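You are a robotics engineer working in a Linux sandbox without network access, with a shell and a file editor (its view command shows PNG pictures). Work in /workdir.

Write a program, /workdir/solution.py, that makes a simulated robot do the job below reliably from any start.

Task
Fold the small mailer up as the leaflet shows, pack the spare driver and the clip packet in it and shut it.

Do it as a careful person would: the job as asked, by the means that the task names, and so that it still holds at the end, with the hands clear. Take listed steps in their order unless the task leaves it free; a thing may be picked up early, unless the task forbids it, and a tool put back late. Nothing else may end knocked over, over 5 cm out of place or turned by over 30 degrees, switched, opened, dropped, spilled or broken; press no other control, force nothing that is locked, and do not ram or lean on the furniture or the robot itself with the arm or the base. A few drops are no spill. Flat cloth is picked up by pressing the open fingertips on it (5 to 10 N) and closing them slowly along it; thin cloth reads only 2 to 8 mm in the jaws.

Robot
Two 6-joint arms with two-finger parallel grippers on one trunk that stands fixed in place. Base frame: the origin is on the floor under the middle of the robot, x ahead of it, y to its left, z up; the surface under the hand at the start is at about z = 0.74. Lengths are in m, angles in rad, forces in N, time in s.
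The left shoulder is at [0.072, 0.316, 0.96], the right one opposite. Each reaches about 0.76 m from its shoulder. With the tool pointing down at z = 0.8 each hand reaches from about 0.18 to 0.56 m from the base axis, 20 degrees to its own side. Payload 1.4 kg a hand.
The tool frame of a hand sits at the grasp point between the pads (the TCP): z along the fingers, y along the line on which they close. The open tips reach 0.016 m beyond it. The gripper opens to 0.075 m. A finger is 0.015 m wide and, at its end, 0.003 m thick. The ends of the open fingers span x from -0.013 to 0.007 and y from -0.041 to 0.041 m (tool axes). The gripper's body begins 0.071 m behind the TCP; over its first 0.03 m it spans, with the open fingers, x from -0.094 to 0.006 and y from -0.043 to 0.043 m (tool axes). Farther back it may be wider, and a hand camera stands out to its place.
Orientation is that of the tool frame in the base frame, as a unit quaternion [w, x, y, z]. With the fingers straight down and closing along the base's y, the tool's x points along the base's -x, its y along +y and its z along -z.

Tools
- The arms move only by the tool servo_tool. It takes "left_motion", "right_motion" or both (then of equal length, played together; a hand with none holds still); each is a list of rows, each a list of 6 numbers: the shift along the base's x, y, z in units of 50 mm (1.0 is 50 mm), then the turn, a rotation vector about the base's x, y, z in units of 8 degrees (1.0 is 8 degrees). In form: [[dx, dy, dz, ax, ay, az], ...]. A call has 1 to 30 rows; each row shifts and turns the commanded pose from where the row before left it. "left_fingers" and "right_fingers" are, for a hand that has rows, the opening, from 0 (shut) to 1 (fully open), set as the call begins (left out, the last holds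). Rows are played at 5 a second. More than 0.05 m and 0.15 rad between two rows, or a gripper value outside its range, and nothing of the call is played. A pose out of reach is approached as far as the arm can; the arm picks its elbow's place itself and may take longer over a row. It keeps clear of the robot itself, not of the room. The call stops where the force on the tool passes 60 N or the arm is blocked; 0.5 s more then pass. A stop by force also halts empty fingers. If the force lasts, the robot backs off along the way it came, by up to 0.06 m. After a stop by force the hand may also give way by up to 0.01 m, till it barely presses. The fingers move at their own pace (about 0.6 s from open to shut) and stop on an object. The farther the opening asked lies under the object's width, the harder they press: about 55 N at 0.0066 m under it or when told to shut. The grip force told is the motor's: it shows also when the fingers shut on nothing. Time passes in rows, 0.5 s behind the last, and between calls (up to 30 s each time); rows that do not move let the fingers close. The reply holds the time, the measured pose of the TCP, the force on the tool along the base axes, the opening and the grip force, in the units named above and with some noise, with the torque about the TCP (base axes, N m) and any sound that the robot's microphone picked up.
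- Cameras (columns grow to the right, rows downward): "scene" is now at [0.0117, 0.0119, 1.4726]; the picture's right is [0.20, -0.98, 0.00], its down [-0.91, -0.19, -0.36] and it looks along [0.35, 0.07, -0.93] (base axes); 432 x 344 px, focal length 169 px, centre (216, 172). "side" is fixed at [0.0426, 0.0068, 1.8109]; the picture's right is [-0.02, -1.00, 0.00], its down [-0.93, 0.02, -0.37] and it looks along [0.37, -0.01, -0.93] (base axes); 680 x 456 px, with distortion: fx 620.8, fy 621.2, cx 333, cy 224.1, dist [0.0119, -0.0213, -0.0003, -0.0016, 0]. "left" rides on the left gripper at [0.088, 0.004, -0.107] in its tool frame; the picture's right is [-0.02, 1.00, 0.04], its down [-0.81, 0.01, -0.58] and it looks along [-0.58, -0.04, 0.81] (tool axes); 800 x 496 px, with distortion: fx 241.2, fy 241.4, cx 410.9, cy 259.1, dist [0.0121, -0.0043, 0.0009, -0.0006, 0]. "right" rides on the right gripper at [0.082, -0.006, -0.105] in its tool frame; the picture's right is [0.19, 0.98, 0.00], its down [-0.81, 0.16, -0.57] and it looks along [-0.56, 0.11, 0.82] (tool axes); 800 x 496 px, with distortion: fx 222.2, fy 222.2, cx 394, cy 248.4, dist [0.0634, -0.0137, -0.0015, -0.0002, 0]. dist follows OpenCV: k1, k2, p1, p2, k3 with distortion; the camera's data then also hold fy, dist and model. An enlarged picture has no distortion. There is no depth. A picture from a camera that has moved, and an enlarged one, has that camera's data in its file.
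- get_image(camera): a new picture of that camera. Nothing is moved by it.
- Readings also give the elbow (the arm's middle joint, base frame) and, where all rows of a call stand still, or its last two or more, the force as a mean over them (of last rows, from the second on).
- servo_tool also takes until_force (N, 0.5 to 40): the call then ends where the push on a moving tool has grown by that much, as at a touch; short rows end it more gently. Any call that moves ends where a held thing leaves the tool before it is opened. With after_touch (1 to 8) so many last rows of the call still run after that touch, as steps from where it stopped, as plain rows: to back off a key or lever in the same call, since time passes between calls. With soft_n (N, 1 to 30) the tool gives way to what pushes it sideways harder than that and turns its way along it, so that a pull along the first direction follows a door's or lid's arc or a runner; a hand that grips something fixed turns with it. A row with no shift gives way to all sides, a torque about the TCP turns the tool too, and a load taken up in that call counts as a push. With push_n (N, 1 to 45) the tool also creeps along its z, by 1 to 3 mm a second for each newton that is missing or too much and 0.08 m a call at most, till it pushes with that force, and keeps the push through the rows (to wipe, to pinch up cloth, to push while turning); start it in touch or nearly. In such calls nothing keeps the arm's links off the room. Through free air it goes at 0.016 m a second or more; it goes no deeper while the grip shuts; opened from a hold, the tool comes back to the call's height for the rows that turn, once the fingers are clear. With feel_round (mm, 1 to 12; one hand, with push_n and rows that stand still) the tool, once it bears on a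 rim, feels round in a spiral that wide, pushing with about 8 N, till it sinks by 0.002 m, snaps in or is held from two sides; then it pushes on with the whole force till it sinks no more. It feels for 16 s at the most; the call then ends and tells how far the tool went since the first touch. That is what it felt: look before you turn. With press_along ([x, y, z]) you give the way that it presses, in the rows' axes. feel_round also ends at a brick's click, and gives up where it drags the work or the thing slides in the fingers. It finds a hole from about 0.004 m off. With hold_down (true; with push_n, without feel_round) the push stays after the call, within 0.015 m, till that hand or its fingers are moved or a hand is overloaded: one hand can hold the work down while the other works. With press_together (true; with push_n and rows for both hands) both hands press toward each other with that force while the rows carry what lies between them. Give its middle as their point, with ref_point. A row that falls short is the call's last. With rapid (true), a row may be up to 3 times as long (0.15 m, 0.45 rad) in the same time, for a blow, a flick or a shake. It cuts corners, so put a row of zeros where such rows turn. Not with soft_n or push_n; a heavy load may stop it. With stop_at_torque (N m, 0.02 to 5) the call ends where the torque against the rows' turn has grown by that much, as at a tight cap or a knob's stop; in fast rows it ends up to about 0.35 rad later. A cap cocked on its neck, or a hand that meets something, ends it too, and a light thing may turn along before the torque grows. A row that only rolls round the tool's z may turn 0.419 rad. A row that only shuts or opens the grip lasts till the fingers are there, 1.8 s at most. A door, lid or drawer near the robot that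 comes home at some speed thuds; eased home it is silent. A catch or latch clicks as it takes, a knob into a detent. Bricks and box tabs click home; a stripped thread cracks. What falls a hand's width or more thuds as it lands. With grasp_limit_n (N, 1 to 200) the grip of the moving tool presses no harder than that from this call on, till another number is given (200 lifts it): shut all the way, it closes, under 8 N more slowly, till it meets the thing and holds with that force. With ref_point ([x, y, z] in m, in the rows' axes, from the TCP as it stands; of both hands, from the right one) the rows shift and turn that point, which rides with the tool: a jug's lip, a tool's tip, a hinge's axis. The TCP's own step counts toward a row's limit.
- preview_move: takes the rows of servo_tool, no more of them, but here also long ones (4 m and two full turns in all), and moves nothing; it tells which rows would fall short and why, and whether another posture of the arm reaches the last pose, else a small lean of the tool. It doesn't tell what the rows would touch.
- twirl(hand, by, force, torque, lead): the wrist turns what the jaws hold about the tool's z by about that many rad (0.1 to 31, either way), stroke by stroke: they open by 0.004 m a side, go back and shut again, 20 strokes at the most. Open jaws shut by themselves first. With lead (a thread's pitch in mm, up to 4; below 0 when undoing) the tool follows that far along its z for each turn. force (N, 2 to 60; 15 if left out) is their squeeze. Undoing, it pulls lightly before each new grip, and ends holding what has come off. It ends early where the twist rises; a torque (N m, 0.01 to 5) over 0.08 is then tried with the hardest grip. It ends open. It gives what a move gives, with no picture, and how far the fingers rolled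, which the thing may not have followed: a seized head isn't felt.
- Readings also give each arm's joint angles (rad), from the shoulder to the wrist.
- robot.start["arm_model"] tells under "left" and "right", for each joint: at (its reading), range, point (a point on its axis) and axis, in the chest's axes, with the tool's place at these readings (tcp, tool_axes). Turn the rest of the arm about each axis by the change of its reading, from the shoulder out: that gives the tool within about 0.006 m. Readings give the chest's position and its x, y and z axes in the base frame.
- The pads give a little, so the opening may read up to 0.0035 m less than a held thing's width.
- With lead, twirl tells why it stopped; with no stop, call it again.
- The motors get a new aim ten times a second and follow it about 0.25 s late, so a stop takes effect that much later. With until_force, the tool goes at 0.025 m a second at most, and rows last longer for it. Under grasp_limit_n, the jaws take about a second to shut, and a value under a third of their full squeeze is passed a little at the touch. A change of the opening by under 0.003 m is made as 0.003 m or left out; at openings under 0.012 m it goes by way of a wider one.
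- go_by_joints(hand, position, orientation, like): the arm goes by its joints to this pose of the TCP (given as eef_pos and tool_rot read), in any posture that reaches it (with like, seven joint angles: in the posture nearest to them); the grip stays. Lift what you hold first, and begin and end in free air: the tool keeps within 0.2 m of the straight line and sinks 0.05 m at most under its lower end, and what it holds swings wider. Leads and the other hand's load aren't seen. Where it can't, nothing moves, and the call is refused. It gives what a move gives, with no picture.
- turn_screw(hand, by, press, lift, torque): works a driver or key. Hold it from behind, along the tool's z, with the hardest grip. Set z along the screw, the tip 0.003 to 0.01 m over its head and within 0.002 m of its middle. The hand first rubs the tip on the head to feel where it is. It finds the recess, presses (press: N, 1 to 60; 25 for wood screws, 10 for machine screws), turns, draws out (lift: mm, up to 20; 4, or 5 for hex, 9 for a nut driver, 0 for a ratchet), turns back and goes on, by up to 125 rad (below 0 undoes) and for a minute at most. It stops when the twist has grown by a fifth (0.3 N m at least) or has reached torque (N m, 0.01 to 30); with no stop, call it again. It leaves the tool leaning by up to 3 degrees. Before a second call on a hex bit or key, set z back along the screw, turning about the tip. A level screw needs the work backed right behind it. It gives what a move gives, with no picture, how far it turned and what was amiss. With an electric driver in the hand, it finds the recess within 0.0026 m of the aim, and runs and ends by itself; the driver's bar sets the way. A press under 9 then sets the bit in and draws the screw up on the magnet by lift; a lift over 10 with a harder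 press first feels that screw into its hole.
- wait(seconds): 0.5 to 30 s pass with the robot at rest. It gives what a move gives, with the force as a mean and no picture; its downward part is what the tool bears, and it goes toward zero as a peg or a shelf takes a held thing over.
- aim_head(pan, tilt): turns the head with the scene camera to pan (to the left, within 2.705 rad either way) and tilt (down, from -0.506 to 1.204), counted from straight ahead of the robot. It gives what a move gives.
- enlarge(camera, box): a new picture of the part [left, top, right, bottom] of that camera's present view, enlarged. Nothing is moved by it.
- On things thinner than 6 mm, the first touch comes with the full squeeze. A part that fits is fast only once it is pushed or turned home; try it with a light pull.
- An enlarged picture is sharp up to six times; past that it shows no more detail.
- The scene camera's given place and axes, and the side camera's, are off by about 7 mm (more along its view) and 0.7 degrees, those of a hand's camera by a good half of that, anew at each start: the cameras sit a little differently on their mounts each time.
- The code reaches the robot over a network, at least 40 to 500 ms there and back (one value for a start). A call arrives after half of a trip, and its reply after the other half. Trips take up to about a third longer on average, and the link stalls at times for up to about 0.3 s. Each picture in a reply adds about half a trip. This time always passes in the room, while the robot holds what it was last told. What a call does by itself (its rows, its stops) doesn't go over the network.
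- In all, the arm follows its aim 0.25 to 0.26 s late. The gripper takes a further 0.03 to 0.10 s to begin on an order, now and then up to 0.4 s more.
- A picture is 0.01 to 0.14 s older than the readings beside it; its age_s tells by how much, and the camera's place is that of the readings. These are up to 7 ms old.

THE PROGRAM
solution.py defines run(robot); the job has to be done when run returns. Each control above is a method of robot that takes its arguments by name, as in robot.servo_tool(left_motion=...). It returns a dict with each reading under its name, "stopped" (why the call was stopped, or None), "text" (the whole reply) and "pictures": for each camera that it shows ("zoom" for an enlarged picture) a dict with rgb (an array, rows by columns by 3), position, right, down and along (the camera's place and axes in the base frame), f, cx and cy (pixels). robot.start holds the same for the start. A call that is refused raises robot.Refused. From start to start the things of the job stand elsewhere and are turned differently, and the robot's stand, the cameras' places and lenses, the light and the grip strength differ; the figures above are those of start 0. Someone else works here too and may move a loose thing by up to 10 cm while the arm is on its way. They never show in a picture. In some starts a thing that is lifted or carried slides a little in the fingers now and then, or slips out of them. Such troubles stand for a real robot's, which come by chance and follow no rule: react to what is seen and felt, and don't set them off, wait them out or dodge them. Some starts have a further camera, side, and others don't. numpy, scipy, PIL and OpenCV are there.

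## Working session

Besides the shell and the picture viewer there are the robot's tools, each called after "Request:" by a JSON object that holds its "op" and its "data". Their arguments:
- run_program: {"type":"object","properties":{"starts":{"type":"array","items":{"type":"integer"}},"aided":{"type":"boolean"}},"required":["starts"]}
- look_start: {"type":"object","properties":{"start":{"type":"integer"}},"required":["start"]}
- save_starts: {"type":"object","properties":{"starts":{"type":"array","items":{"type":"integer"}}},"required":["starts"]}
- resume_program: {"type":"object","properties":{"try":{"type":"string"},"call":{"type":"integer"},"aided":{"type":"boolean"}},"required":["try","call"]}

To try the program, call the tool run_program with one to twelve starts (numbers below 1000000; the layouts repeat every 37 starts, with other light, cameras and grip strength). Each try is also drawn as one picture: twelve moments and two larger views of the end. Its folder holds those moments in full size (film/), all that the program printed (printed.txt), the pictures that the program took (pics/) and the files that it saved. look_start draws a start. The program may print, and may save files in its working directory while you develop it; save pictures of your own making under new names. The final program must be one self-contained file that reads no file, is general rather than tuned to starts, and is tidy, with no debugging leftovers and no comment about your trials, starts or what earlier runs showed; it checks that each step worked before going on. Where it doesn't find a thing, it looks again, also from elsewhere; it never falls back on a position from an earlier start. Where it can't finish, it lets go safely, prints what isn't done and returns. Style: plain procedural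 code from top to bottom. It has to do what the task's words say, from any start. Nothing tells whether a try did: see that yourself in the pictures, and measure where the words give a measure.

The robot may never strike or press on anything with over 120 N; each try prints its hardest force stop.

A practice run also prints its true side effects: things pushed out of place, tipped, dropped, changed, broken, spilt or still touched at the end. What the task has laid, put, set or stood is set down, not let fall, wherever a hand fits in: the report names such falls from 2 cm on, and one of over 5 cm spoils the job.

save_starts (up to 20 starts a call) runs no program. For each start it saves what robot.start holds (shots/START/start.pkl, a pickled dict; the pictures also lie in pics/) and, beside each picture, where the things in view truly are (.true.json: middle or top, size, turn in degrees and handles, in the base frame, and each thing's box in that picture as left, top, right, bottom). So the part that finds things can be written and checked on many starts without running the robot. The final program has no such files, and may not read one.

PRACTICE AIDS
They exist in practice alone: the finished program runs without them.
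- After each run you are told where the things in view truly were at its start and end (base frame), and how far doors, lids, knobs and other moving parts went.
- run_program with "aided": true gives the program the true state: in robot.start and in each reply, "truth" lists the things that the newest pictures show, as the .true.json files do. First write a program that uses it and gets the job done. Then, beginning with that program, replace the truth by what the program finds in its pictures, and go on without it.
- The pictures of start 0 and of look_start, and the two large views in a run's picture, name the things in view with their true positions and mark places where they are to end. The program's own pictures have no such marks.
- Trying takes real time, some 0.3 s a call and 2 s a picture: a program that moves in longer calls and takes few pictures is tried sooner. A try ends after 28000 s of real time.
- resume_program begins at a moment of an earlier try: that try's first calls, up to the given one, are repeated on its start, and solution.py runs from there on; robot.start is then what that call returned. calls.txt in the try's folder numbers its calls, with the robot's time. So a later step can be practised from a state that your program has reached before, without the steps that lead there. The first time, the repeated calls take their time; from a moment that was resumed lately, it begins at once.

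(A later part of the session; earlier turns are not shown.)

```bash
cd /workdir && sed -n 1460,1934p solution.py
```

```text
    ease_off(R, floor, 18)


def raise_side():
    def way(x, z, lean, force=0):
        return at([x, -22, z], 270, -lean, 0, 2, np.array([.5, 0, .8]) * force)

    expect({own('outer'): 35, own('inner'): 20})
    hold_down(R, FLOOR_HOLD, 18)
    approach(L, way(-250, 50, 40), jaws=0)
    act(L, way(-230, 4, 54))
    act(L, way(-204, 1, 54), step=12)
    arc = (-198, 15, 56), (-187, 35, 60), (-172, 55, 62), (-152, 75, 62), (-125, 90, 62), (-95, 97, 55)
    act(L, [way(*point, 1) for point in arc], step=10)
    wait(4)
    act(L, [way(-125, 90, 55), way(-200, 55, 65)])
    ease_off(R, FLOOR_HOLD, 18)


def crease_side():
    """Pinch the side at the top of its outer wall and bend it there, so that it will roll at both creases."""
    def way(outer, slope, off=0):
        point, _ = on_panel('left outer', {'left outer': outer}, [-146.4, -15, 0])
        return frame(point, ry=slope - 90) @ at([0, 0, off], 270, 0, -28)

    outer = S['folds'][own('outer')]
    slope = outer + S['folds'][own('top')] + S['folds'][own('inner')]
    expect({own('outer'): 32, own('top'): 45, own('inner'): 15})
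    approach(L, way(outer, slope - 20, 90), jaws=36)
    act(L, way(outer, slope, 80))
    act(L, way(outer, slope), step=15)
    act(L, way(outer, slope), jaws=0, still=2)
    act(L, [way(33, 70), way(30, 85), way(24, 100), way(17, 113)], step=8)
    wait(6)
    act(L, [way(24, 100), way(32, 90)], step=8)
    act(L, way(32, 90), jaws=30, still=1)
    act(L, [way(32, 88, 80), BESIDE])


def straighten_walls():
    """Nudge the front and back wall upright, so that their ears lie low enough for the side to roll over.
    The back wall mustn't go past upright, or the lid's wing stands in the side's way."""
    def behind_wing(angle, x=-114, force=0):
        return at(on_panel('back', {'back': angle}, [x, 168, -10])[0], 270, -55, -15, force=[0, -force, 0])

    def before_front(x, y, force=0):
        return at([x, y, 45], 180, -25, -20, force=[0, force, 0])

    hold_down(R, FLOOR_HOLD, 18)
    if S['folds']['back'] < 85:
        expect({'back': 88})
        approach(L, at([-220, 0, 110], 270, -45, -15), jaws=0)
        act(L, [behind_wing(52, -170), behind_wing(52)])
        act(L, [behind_wing(70), behind_wing(88.5, force=.4 + .4 * S['try'])], step=15)
        act(L, [behind_wing(72), behind_wing(72, -220)])
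    if S['folds']['front'] < 85:
        expect({'front': 88})
        approach(L, at([-220, -90, 100], 225, -25, -20), jaws=0)
        act(L, [before_front(-150, -100), before_front(-70, -100), before_front(-70, -75)])
        act(L, [before_front(-70, -58), before_front(-70, -55, 1.5 + S['try'])], step=8)
        act(L, [before_front(-70, -100), before_front(-150, -100)])
    ease_off(R, FLOOR_HOLD, 18)


def astride_side(x, z, lean, span=44, force=(0, 0, 0)):
    """Waypoint with the outer fingertip at x and z, and the force at the inner one."""
    way = frame([x, -4, z], ry=-lean) @ at([0, 0, 0], 270, 0, -28, span / 2)
    return loaded(way, force, apply(way, [0, -span / 2, TIP]))


def roll_side():
    """Stand the outer wall up with one finger while the other rolls the inner wall over the ears."""
    way, halfway = astride_side, astride_side(-110, 35, 60, force=(1, 0, 0))
    hold_down(R, FLOOR_HOLD, 18)
    approach(L, way(-200, 100, 40), jaws=44)
    act(L, [way(-175, 20, 66), way(-135, 12, 68), way(-124, 21, 66, force=(.5, 0, .5)), halfway], step=12)
    if norm(lag(L, halfway)) > 15 + 15 * S['try']:
        act(L, [way(-124, 21, 66), way(-135, 12, 68)], step=12)
        raise InterruptedError('the side has caught on the wing')
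    act(L, [way(-89, 40, 50, force=(2, 0, 0)), way(-89, 40, 30, force=(2, 0, 0)),
            way(-89, 38, 22, force=(1.5, 0, -2))], step=8)
    act(L, [way(-89, 30, 16, force=(1.5, 0, -2)), way(-89, 24, 12, force=(1.5, 0, -3)),
            way(-89.5, 7, 7, force=(1, 0, -3))], step=8)
    lock_side()


def regrip_side():
    hold_down(R, FLOOR_HOLD, 18)
    approach(L, pose([0, -20, 0]) @ astride_side(-98, 90, 6, 32), jaws=32)
    act(L, astride_side(-98, 10, 3, 32), step=15)
    lock_side()


def lock_side():
    """Squeeze the rolled wall, rocking so that its tab rides over the floor, then push the tab into its slot."""
    way, clicks = astride_side, S['clicks']
    expect({own('outer'): 90, own('top'): 81, own('inner'): 98})
    act(L, way(-89.5, 7, 1, 32, (.5, 0, -1)), jaws=32, still=1)
    act(L, way(-89.8, 11, -1, 26), jaws=0, grip=30, still=3)
    for lean in (9, 0, 8, 0, 7, 0):
        span = gap(who(L))
        if span < 9.3 and lean:
            break
        act(L, way(-89.8, 11, lean, max(span - 6, 9.6)), jaws=0, grip=30 if span > 15 else 50, turn_step=3, still=1)
    for lean, grip, force in ((-7, 50, 20), (-7, 25, 24), (-4, 12, 24), (0, 12, 2)):
        act(L, way(-89.8, 9, lean, 9.6, (0, 0, -force)), jaws=0, grip=grip, step=20, turn_step=4, still=2)
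    act(L, way(-90, 10, 6, 10), jaws=55, grip=200, still=2)
    act(L, pose([0, -20, 0]) @ way(-90, 90, 10, 10))
    ease_off(R, FLOOR_HOLD, 18)
    ridge = at([-83, -3, 62], 200, -10, -25)
    act(L, raised(ridge, 30), jaws=0)
    act(L, [raised(ridge, 6)] + [loaded(ridge, [f / 10, 0, -f]) for f in (0, 6, 14 + S['try'])], step=8, still=2)
    act(L, [pressed(ridge, 4), raised(ridge, 10), raised(ridge, 40)], step=15)
    if S['clicks'] > clicks:
        S['locked'].add(who(L))
        expect({'front': 89.3, 'back': 91.2, own('front ear'): 89.5, own('back ear'): 89.5})


# ---------------------------------------------------------------- the lid

LID_GRIP = mirrored(at([-52, 51.5, 105], 0, -55, 0))
WING_PINCH = at([-47, 50, 105], 0, -55, 0)
RIDGE_HOLD = at([85, 0, 60], 250, 15, -4)
BACKSTOP = at([10, 61, 49], 290, 62, 0, force=(0, -.6, 0))
TUCK_ANGLES = (10, 45, 90, 135, 170)
TUCK_POSTURES = (290, -70, -20), (290, -55, -12), (280, -40, -20), (270, -30, -45), (260, -25, -55)


def grip_lid():
    """Pinch the upright lid from the side, and bring the mailer back to its place by it."""
    approach(R, at([210, 0, 170], 230, 40, -10), jaws=40)
    way = with_lid(LID_GRIP, S['folds']['lid'])
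    act(R, drawn(way, 120))
    act(R, way, step=20)
    act(R, way, jaws=0, still=2)
    S['box'] = S['place']
    act(R, LID_GRIP, step=10, still=2)


def release_lid():
    act(R, LID_GRIP, jaws=40, still=1)
    act(R, drawn(LID_GRIP, 130))


def push_flap(path, **args):
    """Push a flap of the lid while the hand that holds the lid takes up the force."""
    act(L, path, other=[loaded(LID_GRIP, -way[:3, 4], way[:3, 5]) for way in path], **args)


def sweep_flap(way, goal, force):
    """Push a flap round to the goal. Where the fingertip lags, wait for it and push harder. Returns the last force."""
    angle = 0
    for _ in range(14):
        aim = min(angle + 24, goal)
        path = [way((angle + aim) / 2, force), way(aim, force)]
        push_flap(path, step=12)
        behind = lag(L, path[1]) @ path[1][:3, 4] / force
        angle, force = aim - np.clip(2 * (behind - 4), 0, 24), np.clip(force + .15 * (behind - 1), 3, 9)
        if angle == goal:
            break
    return force


def fold_tuck():
    """Fold the tuck only so far that it still springs against the front wall: that holds the lid shut."""
    def way(angle, force, off=4):
        point, push = on_panel('tuck', {'back': 90, 'tuck': angle}, [-20, 244, -off])
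        return at(point, *[np.interp(angle, TUCK_ANGLES, v) for v in zip(*TUCK_POSTURES)], force=push * force)

    expect({'tuck': 65})
    above = at([-140, 0, 230], 280, -55, -20)
    grip_lid()
    approach(L, above, jaws=0)
    act(L, raised(way(5, 0, 12), 45))
    act(L, way(5, 0, 12), step=20)
    sweep_flap(way, 113 + 6 * S['try'], 4.5 + S['try'])
    wait(5)
    push_flap([way(a, 0) for a in range(110, 29, -20)], step=20)
    act(L, above)
    release_lid()


def pinch_wing():
    """Sweep a wing round with one finger and pinch it flat against the lid: then two layers are in the jaws."""
    def way(angle, force, jaws=75, off=4):
        point, push = on_panel('left wing', {'back': 90, 'left wing': angle}, [-107, 156.5, -off])
        return at(point, 0, -55, 0, jaws / 2 + 1.5, push * force)

    approach(L, drawn(way(0, 0, off=15), 70), jaws=75)
    for attempt in range(3):
        act(L, way(0, 0, off=15), step=20)
        force = sweep_flap(way, 150, 3.5 + attempt)
        for jaws in (60, 45, 30, 15):
            push_flap([way(150 + (75 - jaws) / 4, force, jaws)], jaws=jaws)
        act(L, pose([0, -1.5, 0]) @ WING_PINCH, jaws=0, other=LID_GRIP, still=2)
        wait(4)
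        if gap(who(L)) > 3.6:
            return
        act(L, WING_PINCH, jaws=75, still=2)
        act(L, [drawn(WING_PINCH, 130), drawn(way(0, 0, off=15), 70)])
    raise InterruptedError('the wing slips off the finger')


def with_lid(way, angle):
    """A waypoint on the upright lid, carried along as the lid swings to an angle."""
    return panel_pose('lid', {'back': 90, 'lid': angle}) @ inv(panel_pose('lid', {'back': 90})) @ way


def fold_wings():
    """Fold both wings, and while both hands pinch them, bend the lid's own crease."""
    expect({'lid': 24, 'left wing': 103, 'right wing': 103})
    S['flip'] = False
    grip_lid()
    pinch_wing()
    release_lid()
    S['flip'] = True
    pinch_wing()
    act_both([pressed(with_lid(WING_PINCH, a), 3) for a in range(9, 55, 9)], step=12)
    wait(5)
    act_both([with_lid(WING_PINCH, a) for a in (45, 35, 24)], step=12)
    clear = with_lid(pose([0, -28, 0]) @ WING_PINCH, 24)
    act_both(clear, jaws=75, step=10, still=1)
    act_both(drawn(clear, 90), step=12)


def square_wing():
    """A pinched wing leans inward. Reach in under the tuck and draw it out until it stands square."""
    def way(x):
        return at(on_panel('lid', S['folds'], [x, 157, 37])[0], 160, -20, -58)

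    expect({own('wing'): 90})
    hold_down(R, RIDGE_HOLD, 7)
    approach(L, drawn(way(-55), 90), jaws=0)
    act(L, way(-50), step=15)
    act(L, way(-68.5), step=8, still=1)
    act(L, [way(-55), drawn(way(-55), 90)], step=15)
    ease_off(R, pose([5, 0, 0]) @ RIDGE_HOLD, 7)


def nudge_wings():
    """Push the wings in a little, lest they catch on the side walls."""
    way = at(on_panel('lid', S['folds'], [-80 + 2 * S['try'], 168, 33])[0], 0, -55, 0)
    approach(L, drawn(way, 90), jaws=0)
    approach(R, mirrored(drawn(way, 90)), jaws=0)
    act_both([drawn(way, 20), way], step=10, still=1)
    act_both(drawn(way, 110))


def tuck_in():
    """Fold the tuck in with one finger, close the other on the lid, and steer the tuck in behind the front wall.
    The other hand lies behind the box, so that it doesn't slide away."""
    def on_tuck(lid, tuck, jaws=75, share=1):
        point, push = on_panel('tuck', {'back': 90, 'lid': lid, 'tuck': tuck}, [16, 239, -CARD])
        way = frame(point, rx=np.interp(tuck, [65, 112], [2, 12])) @ at([0, 0, 0], 180, -25, 0, -jaws / 2)
        return loaded(way, share * push * np.interp(tuck, [62, 112], [1, 3.5]) + extra)

    def on_lid(lid, jaws, inward, down=1.3, tilt=None):
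        T = panel_pose('lid', {'back': 90, 'lid': lid})
        tilt = np.interp(lid, [40, 60], [12, 24]) if tilt is None else tilt
        way = frame(apply(T, [16, 180, -CARD]), rx=tilt) @ at([0, 0, 0], 180, -25, 0, jaws / 2)
        return loaded(way, T[:3, :3] @ [0, -inward, down])

    def too_high():
        return -lag(L, on_lid(72, jaws, 0))[2]

    def too_far_in():
        """How far the fingers have slid toward the lid's crease. An overfolded tuck loses its spring."""
        way, crease = on_lid(72, jaws, 0), np.array([16, 51.5, 58])
        return norm(way[:3, 5] - crease) - norm(way[:3, 5] - lag(L, way) - crease)

    if S['try'] and S['folds']['lid'] < 36:
        nudge_wings()
    extra = np.zeros(3)
    start = S['folds']['lid'] + S['folds']['back'] - 90, S['folds']['tuck']
    expect({'front': 90, 'back': 90.5, 'lid': 90, 'tuck': 88, 'left wing': 90, 'right wing': 90})
    approach(R, pose([0, -30, 0]) @ drawn(BACKSTOP, 140), jaws=0)
    act(R, [pose([0, 6, 0]) @ drawn(BACKSTOP, d) for d in (110, 0)] + [pressed(BACKSTOP, 0)], step=20)
    approach(L, pose([-120, 0, 50]) @ pressed(on_tuck(*start), 0), jaws=75)
    act(L, [pose([-40, 0, 0]) @ raised(on_tuck(*start), 30), raised(on_tuck(*start), 8)])
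    for angles in np.linspace(start, (40, 109), 4):
        push_against(L, [on_tuck(*angles)], BACKSTOP, step=6)
        extra = np.clip(extra + .1 * lag(L, on_tuck(*angles)), -2, 2)
    for jaws in (65, 55, 46, 40):
        push_against(L, [on_tuck(40, 109, jaws, .8)], BACKSTOP, jaws=jaws)
    jaws = 30 if S['try'] else 33
    inward = most = 3.2 + .5 * S['try']
    for lid in (45, 50, 55, 60, 66, 72):
        push_against(L, [on_lid(lid, jaws, inward)], BACKSTOP, jaws=jaws, step=6)
        inward = np.clip(inward - .25 * (too_far_in() - 1.2), .5, most)
    for down in (2.5, 4, 5, 6):
        if not 2 < too_high() < 24:
            break
        if too_high() > 11 and down > 2.5:  # the tuck stands on the front wall
            jaws -= 4
        push_against(L, [on_lid(72, jaws, min(inward, 2.5), down)], BACKSTOP, jaws=jaws, still=1)
    if too_high() > 11:
        raise InterruptedError('the lid is stuck')
    for jaws, tilt in ((39, 14), (50, 5), (75, 5)):
        act(L, on_lid(74, jaws, min(inward, 1.4), 2.2, tilt), jaws=jaws, other=pressed(BACKSTOP, 0))
    act(L, [on_lid(a, 75, 1, down, 5) for a, down in ((80, 3), (90, 4), (91, 8), (91, 13))], step=8)
    act(R, [pose([0, 6, 0]) @ drawn(BACKSTOP, d) for d in (0, 130)], step=20)
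    wait(6)
    act(L, [on_lid(90, 75, 0, 4, 5), on_lid(88, 75, 0, 0, 5), raised(on_lid(88, 75, 0, 0, 5), 100)], step=12)


def press_lid():
    def way(lid, force):
        return pressed(at(on_panel('lid', {'back': 90, 'lid': lid}, [0, 185, -3])[0], 180, -15, 0), force)

    start = S['folds']['lid']
    expect({'lid': 90, 'tuck': 88})
    approach(L, raised(way(start, 0), 50), jaws=0)
    act(L, [way(start, 0), way(90, 4), way(91, 14)], step=8)
    wait(8)
    ease_off(L, way(90, 0), 14)


# ---------------------------------------------------------------- the job

def perform(step):
    """Do a step, or let go if it is cut short, and bring the hands back to their sides."""
    for action in (step, stand_by, stand_by):
        try:
            action()
            if action is stand_by:
                return
        except (InterruptedError, S['robot'].Refused):
            let_go()
    raise RuntimeError("the hands can't be drawn back")


def bring_to_place():
    """Carry the mailer to its place, if it has strayed from there and can be gripped."""
    for _ in range(4):
        off = inv(S['place']) @ S['box']
        if norm(off[:2, 3]) < 25 and abs(bearing(off[:, 0])) < 7 or S['folds']['back'] < 65 or S['folds']['tuck'] > 45:
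            return
        perform(carry_mailer)
        look()
    raise RuntimeError("it can't be brought to its place")


def work_through(failure, *stages):
    """Each stage is a step and a test of its result. Always do the step after the last result that shows."""
    tries, S['try'] = [0] * len(stages), 0
    while True:
        k = max([k + 1 for k, (_, done) in enumerate(stages) if done()], default=0)
        if k == len(stages):
            return
        if tries[k] == 4:
            raise RuntimeError(failure)
        S['try'] = tries[k]
        tries[k] += 1
        bring_to_place()
        perform(stages[k][0])
        look()


def folded(angle, *names):
    return lambda: all(S['folds'][name] >= angle for name in names)


def nearly(angle, *names):
    """Like folded, but content with a little less after each try."""
    return lambda: folded(angle - 2 * S['try'], *names)()


def side_started():
    return on_panel(own('inner'), S['folds'], [-208 * SIDE[who(L)], 0, 0])[0][2] > 7


def side_rolled():
    outer, top, inner = (S['folds'][own(name)] for name in ('outer', 'top', 'inner'))
    return outer > 80 and outer + top + inner > 255


def tuck_inside():
    """A tuck that rests on the outside of the front wall pushes the lid far open."""
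    return S['folds']['lid'] > 64


def is_shut():
    return S['folds']['lid'] > 88.5 - 1.5 * S['try']


def clear_table():
    for name in (DRIVER, PACKET):
        find_item(name)
    for name in (DRIVER, PACKET) * 6:
        if not is_parked(name):
            stand_by(WIDE, 180)
            perform(lambda: park(name))
            find_item(DRIVER)
            find_item(PACKET)
    if not (is_parked(DRIVER) and is_parked(PACKET)):
        raise RuntimeError('there is no room to fold the mailer')


def place_blank():
    """Make room, bring the blank to its working place and look at it there."""
    clear_table()
    find_blank()
    yaw = 0 if S['box'][0, 0] > 0 else 180
    slide_to(turning_place(), None, 50)
    slide_to(turning_place(), yaw, 60)
    slide_to(apply(working_place(yaw), MIDDLE), yaw, 10)
    return sight_closely()


def fold_box():
    S['flip'] = S['box'][0, 0] < 0
    S['place'] = working_place(180 * S['flip'])
    work_through("the back wall doesn't stay up", (start_tuck, folded(8, 'tuck')),
                 (start_back_wall, folded(18, 'back')), (fold_back_wall, nearly(86, 'back')))
    work_through("the front wall doesn't stay up", (start_front_wall, folded(6, 'front')),
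                 (fold_front_wall, nearly(86, 'front')))
    S['place'] = working_place(-90)
    bring_to_place()
    for S['flip'] in (False, True):
        work_through("a side can't be lifted", (start_side, side_started))
    for S['flip'] in (False, True):
        work_through("the ears don't stay in", (fold_ears, nearly(79, own('front ear'), own('back ear'))))
    for S['flip'] in (True, False):
        creased = folded(30, own('top'))
        work_through("a side wall doesn't lock", (start_side, side_started), (raise_side, folded(18, own('outer'))),
                     (crease_side, creased), (straighten_walls, lambda: creased() and folded(83, 'front', 'back')()),
                     (roll_side, side_rolled), (regrip_side, lambda: side_rolled() and who(L) in S['locked']))


def pack_box():
    for name in (DRIVER, PACKET):
        find_item(name)
        for _ in range(6):
            if is_packed(name):
                break
            bring_to_place()
            perform(lambda: pack(name) if handy_grip(S['items'][name]) else park(name))
            look()
            find_item(name)
        else:
            raise RuntimeError(f"the {name} can't be packed")


def shut_box():
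    S['flip'] = False
    work_through("the tuck doesn't stay folded", (fold_tuck, folded(50, 'tuck')))
    work_through("the wings don't stay folded", (fold_wings, folded(55, 'left wing', 'right wing')))
    for S['flip'] in (True, False):
        perform(square_wing)
        look()
    work_through("the lid doesn't stay shut", (tuck_in, tuck_inside), (press_lid, is_shut))


def run(robot):
    S.update(robot=robot, reply=robot.start, clicks=0, flip=False, table=741, head=np.zeros(6), rounds=[],
             cal=dict.fromkeys(SIDE, CAL_MEAN), trims=dict.fromkeys(SIDE, 0), tips={L: [], R: []},
             colours={}, items={}, folds=dict.fromkeys(PANELS, 0), expected={}, locked=set())
    S['cmd'] = {h: reading(h) for h in SIDE}
    left_to_do = 'folded, packed and shut'
    try:
        stand_by(WIDE, 180)
        call('aim_head', pan=0, tilt=1.0)
        find_blank()
        calibrate_from(sight_from_above)
        stand_by(WIDE, 180)
        S['edge'] = find_table_edge()
        calibrate_from(place_blank)
        fold_box()
        left_to_do = 'packed and shut'
        pack_box()
        left_to_do = 'shut'
        shut_box()
    except (RuntimeError, InterruptedError, robot.Refused) as trouble:
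        let_go()
        print(f'The mailer is not {left_to_do}: {trouble}.')
```

Request:
{"op": "run_program", "data": {"starts": [412,413,414,415,416,417,418,419,420,421,422,423]}}

```text
start 412: the program ran to its end; ended at 1420 s after 596 calls; force stops 0; side effects: none; picture: runs/109_start412/film.png
truly, at the start (base frame, m): small mailer middle [0.435, -0.036, 0.733], turned -44.0 degrees; spare driver middle [0.468, 0.259, 0.741], turned -120.0 degrees; small mailer inside top [0.438, -0.033, 0.735], turned -44.0 degrees; clip packet middle [0.382, -0.317, 0.74], turned -62.0 degrees; small mailer front wall middle [0.38, -0.094, 0.733], turned to 0.0 degrees (shut 90.0, open 0.0); small mailer left front ear middle [0.303, -0.019, 0.733], turned to -0.0 degrees (shut 90.0, open 0.0); small mailer right front ear middle [0.458, -0.167, 0.733], turned to -0.0 degrees (shut 90.0, open 0.0); small mailer left outer wall middle [0.35, 0.045, 0.733], turned to -0.0 degrees (shut 90.0, open 0.0); small mailer left wall top middle [0.327, 0.068, 0.733], turned to -0.0 degrees (shut 90.0, open 0.0); small mailer right outer wall middle [0.52, -0.117, 0.733], turned to -0.0 degrees (shut 90.0, open 0.0); small mailer left inner wall middle [0.304, 0.089, 0.733], turned to -0.0 degrees (shut 90.0, open 0.0); small mailer back wall middle [0.491, 0.022, 0.733], turned to -0.0 degrees (shut 90.0, open 0.0); small mailer right wall top middle [0.544, -0.14, 0.733], turned to -0.0 degrees (shut 90.0, open 0.0); small mailer left back ear middle [0.412, 0.095, 0.733], turned to 0.0 degrees (shut 90.0, open 0.0); small mailer right inner wall middle [0.566, -0.161, 0.733], turned to -0.0 degrees (shut 90.0, open 0.0); small mailer right back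 ear middle [0.568, -0.053, 0.733], turned to 0.0 degrees (shut 90.0, open 0.0)
truly, at the end (base frame, m): small mailer middle [0.416, 0.004, 0.733], turned -92.0 degrees; spare driver middle [0.435, -0.002, 0.744], turned 87.0 degrees; small mailer inside top [0.42, 0.004, 0.735], turned -92.0 degrees; clip packet middle [0.43, 0.003, 0.762], turned -92.0 degrees; small mailer left wall top middle [0.42, 0.089, 0.792], turned to 80.4 degrees (shut 90.0, open 0.0); small mailer right wall top middle [0.413, -0.081, 0.792], turned to 82.8 degrees (shut 90.0, open 0.0); small mailer left front ear middle [0.391, 0.09, 0.761], turned to 89.4 degrees (shut 90.0, open 0.0); small mailer left outer wall middle [0.42, 0.093, 0.762], turned to 89.6 degrees (shut 90.0, open 0.0); small mailer left inner wall middle [0.42, 0.085, 0.764], turned to 98.7 degrees (shut 90.0, open 0.0); small mailer right outer wall middle [0.413, -0.084, 0.762], turned to 89.6 degrees (shut 90.0, open 0.0); small mailer left lid wing middle [0.421, 0.081, 0.768], turned to 89.0 degrees (shut 90.0, open 0.0); small mailer right inner wall middle [0.413, -0.077, 0.764], turned to 96.4 degrees (shut 90.0, open 0.0); small mailer right lid wing middle [0.414, -0.073, 0.768], turned to 89.0 degrees (shut 90.0, open 0.0); small mailer left back ear middle [0.449, 0.088, 0.76], turned to 89.5 degrees (shut 90.0, open 0.0); small mailer right back ear middle [0.441, -0.082, 0.76], turned to 89.5 degrees (shut 90.0, open 0.0); small mailer lid middle [0.417, 0.004, 0.789], turned to 91.5 degrees (shut 90.0, open 0.0)
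truly, parts that move: small mailer front wall turns from 90 (shut) to 0 (open) degrees: 0 at the start, 0 to 154 on the way, 89.3 at the end; small mailer left front ear turns from 90 (shut) to 0 (open) degrees: -0 at the start, -55.7 to 152.9 on the way, 89.4 at the end; small mailer right front ear turns from 90 (shut) to 0 (open) degrees: -0 at the start, -50.9 to 153 on the way, 89.4 at the end; small mailer left outer wall turns from 90 (shut) to 0 (open) degrees: -0 at the start, -0.1 to 90.4 on the way, 89.6 at the end; small mailer left wall top turns from 90 (shut) to 0 (open) degrees: -0 at the start, -0 to 99.1 on the way, 80.4 at the end; small mailer right outer wall turns from 90 (shut) to 0 (open) degrees: -0 at the start, -0.1 to 90.5 on the way, 89.6 at the end; small mailer left inner wall turns from 90 (shut) to 0 (open) degrees: -0 at the start, -0.2 to 110.7 on the way, 98.7 at the end; small mailer back wall turns from 90 (shut) to 0 (open) degrees: -0 at the start, -0 to 158.4 on the way, 91.2 at the end

start 413: the program ran to its end; ended at 1298 s after 640 calls; force stops 0; side effects: none; picture: runs/109_start413/film.png
truly, at the start (base frame, m): small mailer middle [0.466, 0.007, 0.746], turned -107.0 degrees; spare driver middle [0.401, -0.362, 0.754], turned 126.0 degrees; small mailer inside top [0.47, 0.006, 0.748], turned -107.0 degrees; clip packet middle [0.589, 0.258, 0.753], turned -145.0 degrees; small mailer right front ear middle [0.359, -0.073, 0.746], turned to -0.0 degrees (shut 90.0, open 0.0); small mailer right inner wall middle [0.414, -0.167, 0.746], turned to -0.0 degrees (shut 90.0, open 0.0); small mailer right wall top middle [0.423, -0.137, 0.746], turned to -0.0 degrees (shut 90.0, open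 0.0); small mailer right outer wall middle [0.432, -0.106, 0.746], turned to -0.0 degrees (shut 90.0, open 0.0); small mailer front wall middle [0.389, 0.03, 0.746], turned to 0.0 degrees (shut 90.0, open 0.0); small mailer right back ear middle [0.511, -0.119, 0.746], turned to 0.0 degrees (shut 90.0, open 0.0); small mailer back wall middle [0.543, -0.017, 0.746], turned to -0.0 degrees (shut 90.0, open 0.0); small mailer right lid wing middle [0.591, -0.133, 0.746], turned to 0.0 degrees (shut 90.0, open 0.0); small mailer left front ear middle [0.422, 0.132, 0.746], turned to -0.0 degrees (shut 90.0, open 0.0); small mailer left outer wall middle [0.5, 0.119, 0.746], turned to -0.0 degrees (shut 90.0, open 0.0); small mailer lid middle [0.619, -0.039, 0.746], turned to -0.0 degrees (shut 90.0, open 0.0); small mailer left back ear middle [0.573, 0.087, 0.746], turned to 0.0 degrees (shut 90.0, open 0.0)
truly, at the end (base frame, m): small mailer middle [0.41, 0.0, 0.746], turned -89.0 degrees; spare driver middle [0.426, 0.007, 0.757], turned -89.0 degrees; small mailer inside top [0.414, 0.0, 0.748], turned -89.0 degrees; clip packet middle [0.425, 0.001, 0.775], turned 91.0 degrees; small mailer left wall top middle [0.409, 0.086, 0.805], turned to 83.1 degrees (shut 90.0, open 0.0); small mailer right wall top middle [0.41, -0.085, 0.804], turned to 94.4 degrees (shut 90.0, open 0.0); small mailer right front ear middle [0.381, -0.085, 0.774], turned to 89.4 degrees (shut 90.0, open 0.0); small mailer left front ear middle [0.379, 0.085, 0.774], turned to 89.4 degrees (shut 90.0, open 0.0); small mailer right outer wall middle [0.41, -0.088, 0.775], turned to 89.5 degrees (shut 90.0, open 0.0); small mailer left outer wall middle [0.409, 0.089, 0.775], turned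 to 89.6 degrees (shut 90.0, open 0.0); small mailer left inner wall middle [0.409, 0.082, 0.777], turned to 96.1 degrees (shut 90.0, open 0.0); small mailer right inner wall middle [0.41, -0.081, 0.776], turned to 84.8 degrees (shut 90.0, open 0.0); small mailer left lid wing middle [0.41, 0.078, 0.781], turned to 89.0 degrees (shut 90.0, open 0.0); small mailer right lid wing middle [0.411, -0.076, 0.781], turned to 90.6 degrees (shut 90.0, open 0.0); small mailer left back ear middle [0.437, 0.086, 0.773], turned to 89.5 degrees (shut 90.0, open 0.0); small mailer right back ear middle [0.439, -0.084, 0.773], turned to 89.5 degrees (shut 90.0, open 0.0)
truly, parts that move: small mailer right front ear turns from 90 (shut) to 0 (open) degrees: -0 at the start, -56.9 to 149 on the way, 89.4 at the end; small mailer right inner wall turns from 90 (shut) to 0 (open) degrees: -0 at the start, -0 to 109.8 on the way, 84.8 at the end; small mailer right wall top turns from 90 (shut) to 0 (open) degrees: -0 at the start, -0 to 98.2 on the way, 94.4 at the end; small mailer right outer wall turns from 90 (shut) to 0 (open) degrees: -0 at the start, -0.1 to 90.5 on the way, 89.5 at the end; small mailer front wall turns from 90 (shut) to 0 (open) degrees: 0 at the start, 0 to 154.4 on the way, 89.3 at the end; small mailer right back ear turns from 90 (shut) to 0 (open) degrees: 0 at the start, -73.2 to 150.6 on the way, 89.5 at the end; small mailer back wall turns from 90 (shut) to 0 (open) degrees: -0 at the start, -0 to 159.2 on the way, 91.2 at the end; small mailer right lid wing turns from 90 (shut) to 0 (open) degrees: 0 at the start, -0.9 to 172 on the way, 90.6 at the end

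start 414: the program ran to its end; ended at 1348 s after 618 calls; force stops 0; side effects: none; picture: runs/109_start414/film.png
truly, at the start (base frame, m): small mailer middle [0.49, -0.122, 0.75], turned -44.0 degrees; spare driver middle [0.542, 0.173, 0.758], turned 103.0 degrees; small mailer inside top [0.493, -0.119, 0.751], turned -44.0 degrees; clip packet middle [0.635, -0.465, 0.757], turned 70.0 degrees
truly, at the end (base frame, m): small mailer middle [0.443, 0.004, 0.75], turned -90.0 degrees; spare driver middle [0.457, -0.001, 0.761], turned -91.0 degrees; small mailer inside top [0.447, 0.004, 0.751], turned -90.0 degrees; clip packet middle [0.455, 0.007, 0.778], turned -91.0 degrees; small mailer left wall top middle [0.443, 0.09, 0.808], turned to 86.1 degrees (shut 90.0, open 0.0); small mailer right wall top middle [0.443, -0.081, 0.808], turned to 82.5 degrees (shut 90.0, open 0.0); small mailer left front ear middle [0.414, 0.089, 0.778], turned to 89.4 degrees (shut 90.0, open 0.0); small mailer right front ear middle [0.414, -0.081, 0.778], turned to 89.4 degrees (shut 90.0, open 0.0); small mailer left outer wall middle [0.443, 0.093, 0.779], turned to 89.5 degrees (shut 90.0, open 0.0); small mailer right outer wall middle [0.443, -0.084, 0.779], turned to 89.6 degrees (shut 90.0, open 0.0); small mailer left inner wall middle [0.443, 0.086, 0.78], turned to 93.2 degrees (shut 90.0, open 0.0); small mailer right inner wall middle [0.443, -0.077, 0.781], turned to 96.7 degrees (shut 90.0, open 0.0); small mailer left lid wing middle [0.444, 0.082, 0.784], turned to 89.0 degrees (shut 90.0, open 0.0); small mailer right lid wing middle [0.445, -0.073, 0.784], turned to 89.9 degrees (shut 90.0, open 0.0); small mailer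 left back ear middle [0.472, 0.089, 0.777], turned to 89.5 degrees (shut 90.0, open 0.0); small mailer right back ear middle [0.472, -0.081, 0.777], turned to 89.5 degrees (shut 90.0, open 0.0)
truly, parts that move: small mailer front wall turns from 90 (shut) to 0 (open) degrees: 0 at the start, 0 to 154.6 on the way, 89.3 at the end; small mailer right front ear turns from 90 (shut) to 0 (open) degrees: -0 at the start, -54.4 to 153.2 on the way, 89.4 at the end; small mailer left front ear turns from 90 (shut) to 0 (open) degrees: -0 at the start, -57.7 to 154.9 on the way, 89.4 at the end; small mailer right outer wall turns from 90 (shut) to 0 (open) degrees: -0 at the start, -0.1 to 90.4 on the way, 89.6 at the end; small mailer right wall top turns from 90 (shut) to 0 (open) degrees: -0 at the start, -0 to 98.8 on the way, 82.5 at the end; small mailer right inner wall turns from 90 (shut) to 0 (open) degrees: -0 at the start, -0 to 109.6 on the way, 96.7 at the end; small mailer left outer wall turns from 90 (shut) to 0 (open) degrees: -0 at the start, -0.9 to 90.5 on the way, 89.5 at the end; small mailer left wall top turns from 90 (shut) to 0 (open) degrees: -0 at the start, -0 to 98.9 on the way, 86.1 at the end

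start 415: the program ran to its end; ended at 1485 s after 634 calls; force stops 1, the hardest at 60 N; side effects: none; picture: runs/109_start415/film.png
truly, at the start (base frame, m): small mailer middle [0.478, -0.088, 0.734], turned -138.0 degrees; spare driver middle [0.463, 0.114, 0.742], turned 4.0 degrees; small mailer inside top [0.481, -0.091, 0.736], turned -138.0 degrees; clip packet middle [0.426, -0.367, 0.741], turned 9.0 degrees; small mailer right inner wall middle [0.343, -0.209, 0.734], turned to -0.0 degrees (shut 90.0, open 0.0); small mailer right lid wing middle [0.511, -0.273, 0.734], turned to 0.0 degrees (shut 90.0, open 0.0); small mailer right back ear middle [0.451, -0.219, 0.734], turned to 0.0 degrees (shut 90.0, open 0.0); small mailer right wall top middle [0.366, -0.188, 0.734], turned to -0.0 degrees (shut 90.0, open 0.0)
truly, at the end (base frame, m): small mailer middle [0.42, 0.004, 0.734], turned -92.0 degrees; spare driver middle [0.434, 0.0, 0.745], turned -92.0 degrees; small mailer inside top [0.424, 0.004, 0.736], turned -92.0 degrees; clip packet middle [0.431, 0.007, 0.763], turned 89.0 degrees; small mailer left wall top middle [0.423, 0.089, 0.793], turned to 81.5 degrees (shut 90.0, open 0.0); small mailer right wall top middle [0.418, -0.081, 0.793], turned to 82.5 degrees (shut 90.0, open 0.0); small mailer left front ear middle [0.393, 0.09, 0.762], turned to 89.4 degrees (shut 90.0, open 0.0); small mailer right front ear middle [0.389, -0.08, 0.762], turned to 89.4 degrees (shut 90.0, open 0.0); small mailer left outer wall middle [0.423, 0.092, 0.763], turned to 89.6 degrees (shut 90.0, open 0.0); small mailer right outer wall middle [0.418, -0.084, 0.763], turned to 89.6 degrees (shut 90.0, open 0.0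); small mailer left inner wall middle [0.423, 0.085, 0.765], turned to 97.7 degrees (shut 90.0, open 0.0); small mailer right inner wall middle [0.418, -0.077, 0.765], turned to 96.8 degrees (shut 90.0, open 0.0); small mailer left lid wing middle [0.424, 0.081, 0.769], turned to 89.0 degrees (shut 90.0, open 0.0); small mailer right lid wing middle [0.419, -0.073, 0.769], turned to 90.8 degrees (shut 90.0, open 0.0); small mailer right back ear middle [0.446, -0.082, 0.761], turned to 89.5 degrees (shut 90.0, open 0.0); small mailer left back ear middle [0.451, 0.088, 0.761], turned to 89.5 degrees (shut 90.0, open 0.0)
truly, parts that move: small mailer right inner wall turns from 90 (shut) to 0 (open) degrees: -0 at the start, -0.4 to 116.3 on the way, 96.8 at the end; small mailer right lid wing turns from 90 (shut) to 0 (open) degrees: 0 at the start, -0.5 to 172 on the way, 90.8 at the end; small mailer right back ear turns from 90 (shut) to 0 (open) degrees: 0 at the start, -63.6 to 153.6 on the way, 89.5 at the end; small mailer right wall top turns from 90 (shut) to 0 (open) degrees: -0 at the start, -3.6 to 98 on the way, 82.5 at the end; small mailer right outer wall turns from 90 (shut) to 0 (open) degrees: -0 at the start, -1 to 90.5 on the way, 89.6 at the end; small mailer right front ear turns from 90 (shut) to 0 (open) degrees: -0 at the start, -55.7 to 153.4 on the way, 89.4 at the end; small mailer back wall turns from 90 (shut) to 0 (open) degrees: -0 at the start, -0 to 158.3 on the way, 91.2 at the end; small mailer lid turns from 90 (shut) to 0 (open) degrees: -0 at the start, -6.9 to 91.5 on the way, 91.5 at the end

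start 416: the program ran to its end; ended at 1239 s after 620 calls; force stops 0; side effects: none; picture: runs/109_start416/film.png
truly, at the start (base frame, m): small mailer middle [0.406, -0.111, 0.748], turned -132.0 degrees; spare driver middle [0.494, 0.174, 0.756], turned 178.0 degrees; small mailer inside top [0.409, -0.114, 0.75], turned -132.0 degrees; clip packet middle [0.29, -0.359, 0.755], turned 121.0 degrees; small mailer front wall middle [0.346, -0.058, 0.748], turned to 0.0 degrees (shut 90.0, open 0.0); small mailer left front ear middle [0.419, 0.022, 0.748], turned to -0.0 degrees (shut 90.0, open 0.0); small mailer right wall top middle [0.306, -0.223, 0.748], turned to -0.0 degrees (shut 90.0, open 0.0); small mailer right inner wall middle [0.285, -0.246, 0.748], turned to -0.0 degrees (shut 90.0, open 0.0); small mailer right outer wall middle [0.328, -0.199, 0.748], turned to -0.0 degrees (shut 90.0, open 0.0); small mailer right front ear middle [0.275, -0.139, 0.748], turned to -0.0 degrees (shut 90.0, open 0.0); small mailer right back ear middle [0.393, -0.244, 0.748], turned to 0.0 degrees (shut 90.0, open 0.0); small mailer left outer wall middle [0.484, -0.024, 0.748], turned to -0.0 degrees (shut 90.0, open 0.0); small mailer right lid wing middle [0.46, -0.291, 0.748], turned to 0.0 degrees (shut 90.0, open 0.0); small mailer left wall top middle [0.506, 0.001, 0.748], turned to -0.0 degrees (shut 90.0, open 0.0); small mailer back wall middle [0.466, -0.165, 0.748], turned to -0.0 degrees (shut 90.0, open 0.0); small mailer left inner wall middle [0.527, 0.024, 0.748], turned to -0.0 degrees (shut 90.0, open 0.0)
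truly, at the end (base frame, m): small mailer middle [0.424, 0.001, 0.748], turned -91.0 degrees; spare driver middle [0.44, -0.006, 0.759], turned -92.0 degrees; small mailer inside top [0.428, 0.001, 0.75], turned -91.0 degrees; clip packet middle [0.439, 0.007, 0.775], turned -91.0 degrees; small mailer left wall top middle [0.425, 0.086, 0.807], turned to 80.6 degrees (shut 90.0, open 0.0); small mailer right wall top middle [0.423, -0.084, 0.807], turned to 81.9 degrees (shut 90.0, open 0.0); small mailer left front ear middle [0.396, 0.087, 0.776], turned to 89.4 degrees (shut 90.0, open 0.0); small mailer left outer wall middle [0.425, 0.09, 0.778], turned to 89.6 degrees (shut 90.0, open 0.0); small mailer right front ear middle [0.394, -0.084, 0.776], turned to 89.4 degrees (shut 90.0, open 0.0); small mailer right outer wall middle [0.423, -0.087, 0.778], turned to 89.6 degrees (shut 90.0, open 0.0); small mailer left inner wall middle [0.425, 0.083, 0.779], turned to 98.6 degrees (shut 90.0, open 0.0); small mailer left lid wing middle [0.426, 0.079, 0.783], turned to 89.0 degrees (shut 90.0, open 0.0); small mailer right inner wall middle [0.423, -0.08, 0.779], turned to 97.3 degrees (shut 90.0, open 0.0); small mailer right lid wing middle [0.424, -0.076, 0.783], turned to 90.2 degrees (shut 90.0, open 0.0); small mailer left back ear middle [0.454, 0.086, 0.776], turned to 89.5 degrees (shut 90.0, open 0.0); small mailer lid middle [0.425, 0.001, 0.804], turned to 91.3 degrees (shut 90.0, open 0.0)
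truly, parts that move: small mailer front wall turns from 90 (shut) to 0 (open) degrees: 0 at the start, -0.1 to 154.3 on the way, 89.1 at the end; small mailer left front ear turns from 90 (shut) to 0 (open) degrees: -0 at the start, -52.2 to 152.5 on the way, 89.4 at the end; small mailer right wall top turns from 90 (shut) to 0 (open) degrees: -0 at the start, -0 to 99.3 on the way, 81.9 at the end; small mailer right inner wall turns from 90 (shut) to 0 (open) degrees: -0 at the start, -0 to 110.8 on the way, 97.3 at the end; small mailer right outer wall turns from 90 (shut) to 0 (open) degrees: -0 at the start, -0.1 to 90.4 on the way, 89.6 at the end; small mailer right front ear turns from 90 (shut) to 0 (open) degrees: -0 at the start, -56.6 to 152.8 on the way, 89.4 at the end; small mailer right back ear turns from 90 (shut) to 0 (open) degrees: 0 at the start, -69.1 to 150.4 on the way, 89.5 at the end; small mailer left outer wall turns from 90 (shut) to 0 (open) degrees: -0 at the start, -0.1 to 90.4 on the way, 89.6 at the end

start 417: the program ran to its end; ended at 1328 s after 574 calls; force stops 0; side effects: none; picture: runs/109_start417/film.png
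truly, at the start (base frame, m): small mailer middle [0.472, 0.005, 0.75], turned -173.0 degrees; spare driver middle [0.275, -0.428, 0.757], turned -165.0 degrees; small mailer inside top [0.472, 0.001, 0.752], turned -173.0 degrees; clip packet middle [0.412, 0.313, 0.757], turned -170.0 degrees; small mailer right front ear middle [0.355, 0.07, 0.75], turned to -0.0 degrees (shut 90.0, open 0.0); small mailer right wall top middle [0.323, -0.014, 0.75], turned to -0.0 degrees (shut 90.0, open 0.0); small mailer right outer wall middle [0.355, -0.01, 0.75], turned to -0.0 degrees (shut 90.0, open 0.0); small mailer right inner wall middle [0.292, -0.018, 0.75], turned to -0.0 degrees (shut 90.0, open 0.0); small mailer front wall middle [0.462, 0.085, 0.75], turned to 0.0 degrees (shut 90.0, open 0.0); small mailer right lid wing middle [0.395, -0.166, 0.75], turned to 0.0 degrees (shut 90.0, open 0.0); small mailer right back ear middle [0.375, -0.087, 0.75], turned to 0.0 degrees (shut 90.0, open 0.0); small mailer lid middle [0.492, -0.153, 0.75], turned to -0.0 degrees (shut 90.0, open 0.0); small mailer back wall middle [0.482, -0.075, 0.75], turned to -0.0 degrees (shut 90.0, open 0.0); small mailer left front ear middle [0.568, 0.097, 0.75], turned to -0.0 degrees (shut 90.0, open 0.0); small mailer tuck flap middle [0.502, -0.227, 0.75], turned to -0.0 degrees (shut 90.0, open 0.0); small mailer left outer wall middle [0.588, 0.02, 0.75], turned to -0.0 degrees (shut 90.0, open 0.0)
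truly, at the end (base frame, m): small mailer middle [0.41, 0.008, 0.75], turned -90.0 degrees; spare driver middle [0.426, 0.009, 0.76], turned -89.0 degrees; small mailer inside top [0.414, 0.008, 0.752], turned -90.0 degrees; clip packet middle [0.426, 0.003, 0.777], turned 90.0 degrees; small mailer left wall top middle [0.411, 0.093, 0.809], turned to 83.9 degrees (shut 90.0, open 0.0); small mailer right wall top middle [0.41, -0.077, 0.809], turned to 82.8 degrees (shut 90.0, open 0.0); small mailer left front ear middle [0.382, 0.093, 0.778], turned to 89.4 degrees (shut 90.0, open 0.0); small mailer right front ear middle [0.381, -0.077, 0.778], turned to 89.4 degrees (shut 90.0, open 0.0); small mailer left outer wall middle [0.411, 0.096, 0.78], turned to 89.5 degrees (shut 90.0, open 0.0); small mailer right outer wall middle [0.41, -0.081, 0.78], turned to 89.6 degrees (shut 90.0, open 0.0); small mailer left inner wall middle [0.411, 0.089, 0.781], turned to 95.3 degrees (shut 90.0, open 0.0); small mailer left lid wing middle [0.412, 0.085, 0.785], turned to 89.0 degrees (shut 90.0, open 0.0); small mailer right inner wall middle [0.41, -0.073, 0.781], turned to 96.4 degrees (shut 90.0, open 0.0); small mailer right lid wing middle [0.411, -0.069, 0.785], turned to 89.0 degrees (shut 90.0, open 0.0); small mailer left back ear middle [0.439, 0.093, 0.778], turned to 89.5 degrees (shut 90.0, open 0.0); small mailer right back ear middle [0.438, -0.077, 0.778], turned to 89.5 degrees (shut 90.0, open 0.0)
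truly, parts that move: small mailer right front ear turns from 90 (shut) to 0 (open) degrees: -0 at the start, -54.3 to 147.8 on the way, 89.4 at the end; small mailer right wall top turns from 90 (shut) to 0 (open) degrees: -0 at the start, -0 to 98.5 on the way, 82.8 at the end; small mailer right outer wall turns from 90 (shut) to 0 (open) degrees: -0 at the start, -0.1 to 90.5 on the way, 89.6 at the end; small mailer right inner wall turns from 90 (shut) to 0 (open) degrees: -0 at the start, -0.3 to 111.2 on the way, 96.4 at the end; small mailer front wall turns from 90 (shut) to 0 (open) degrees: 0 at the start, 0 to 153.6 on the way, 89.3 at the end; small mailer right lid wing turns from 90 (shut) to 0 (open) degrees: 0 at the start, -1 to 172 on the way, 89 at the end; small mailer right back ear turns from 90 (shut) to 0 (open) degrees: 0 at the start, -70.3 to 153.2 on the way, 89.5 at the end; small mailer lid turns from 90 (shut) to 0 (open) degrees: -0 at the start, -9 to 91.5 on the way, 91.5 at the end

start 418: the program ran to its end; ended at 1314 s after 593 calls; force stops 0; side effects: none; picture: runs/109_start418/film.png
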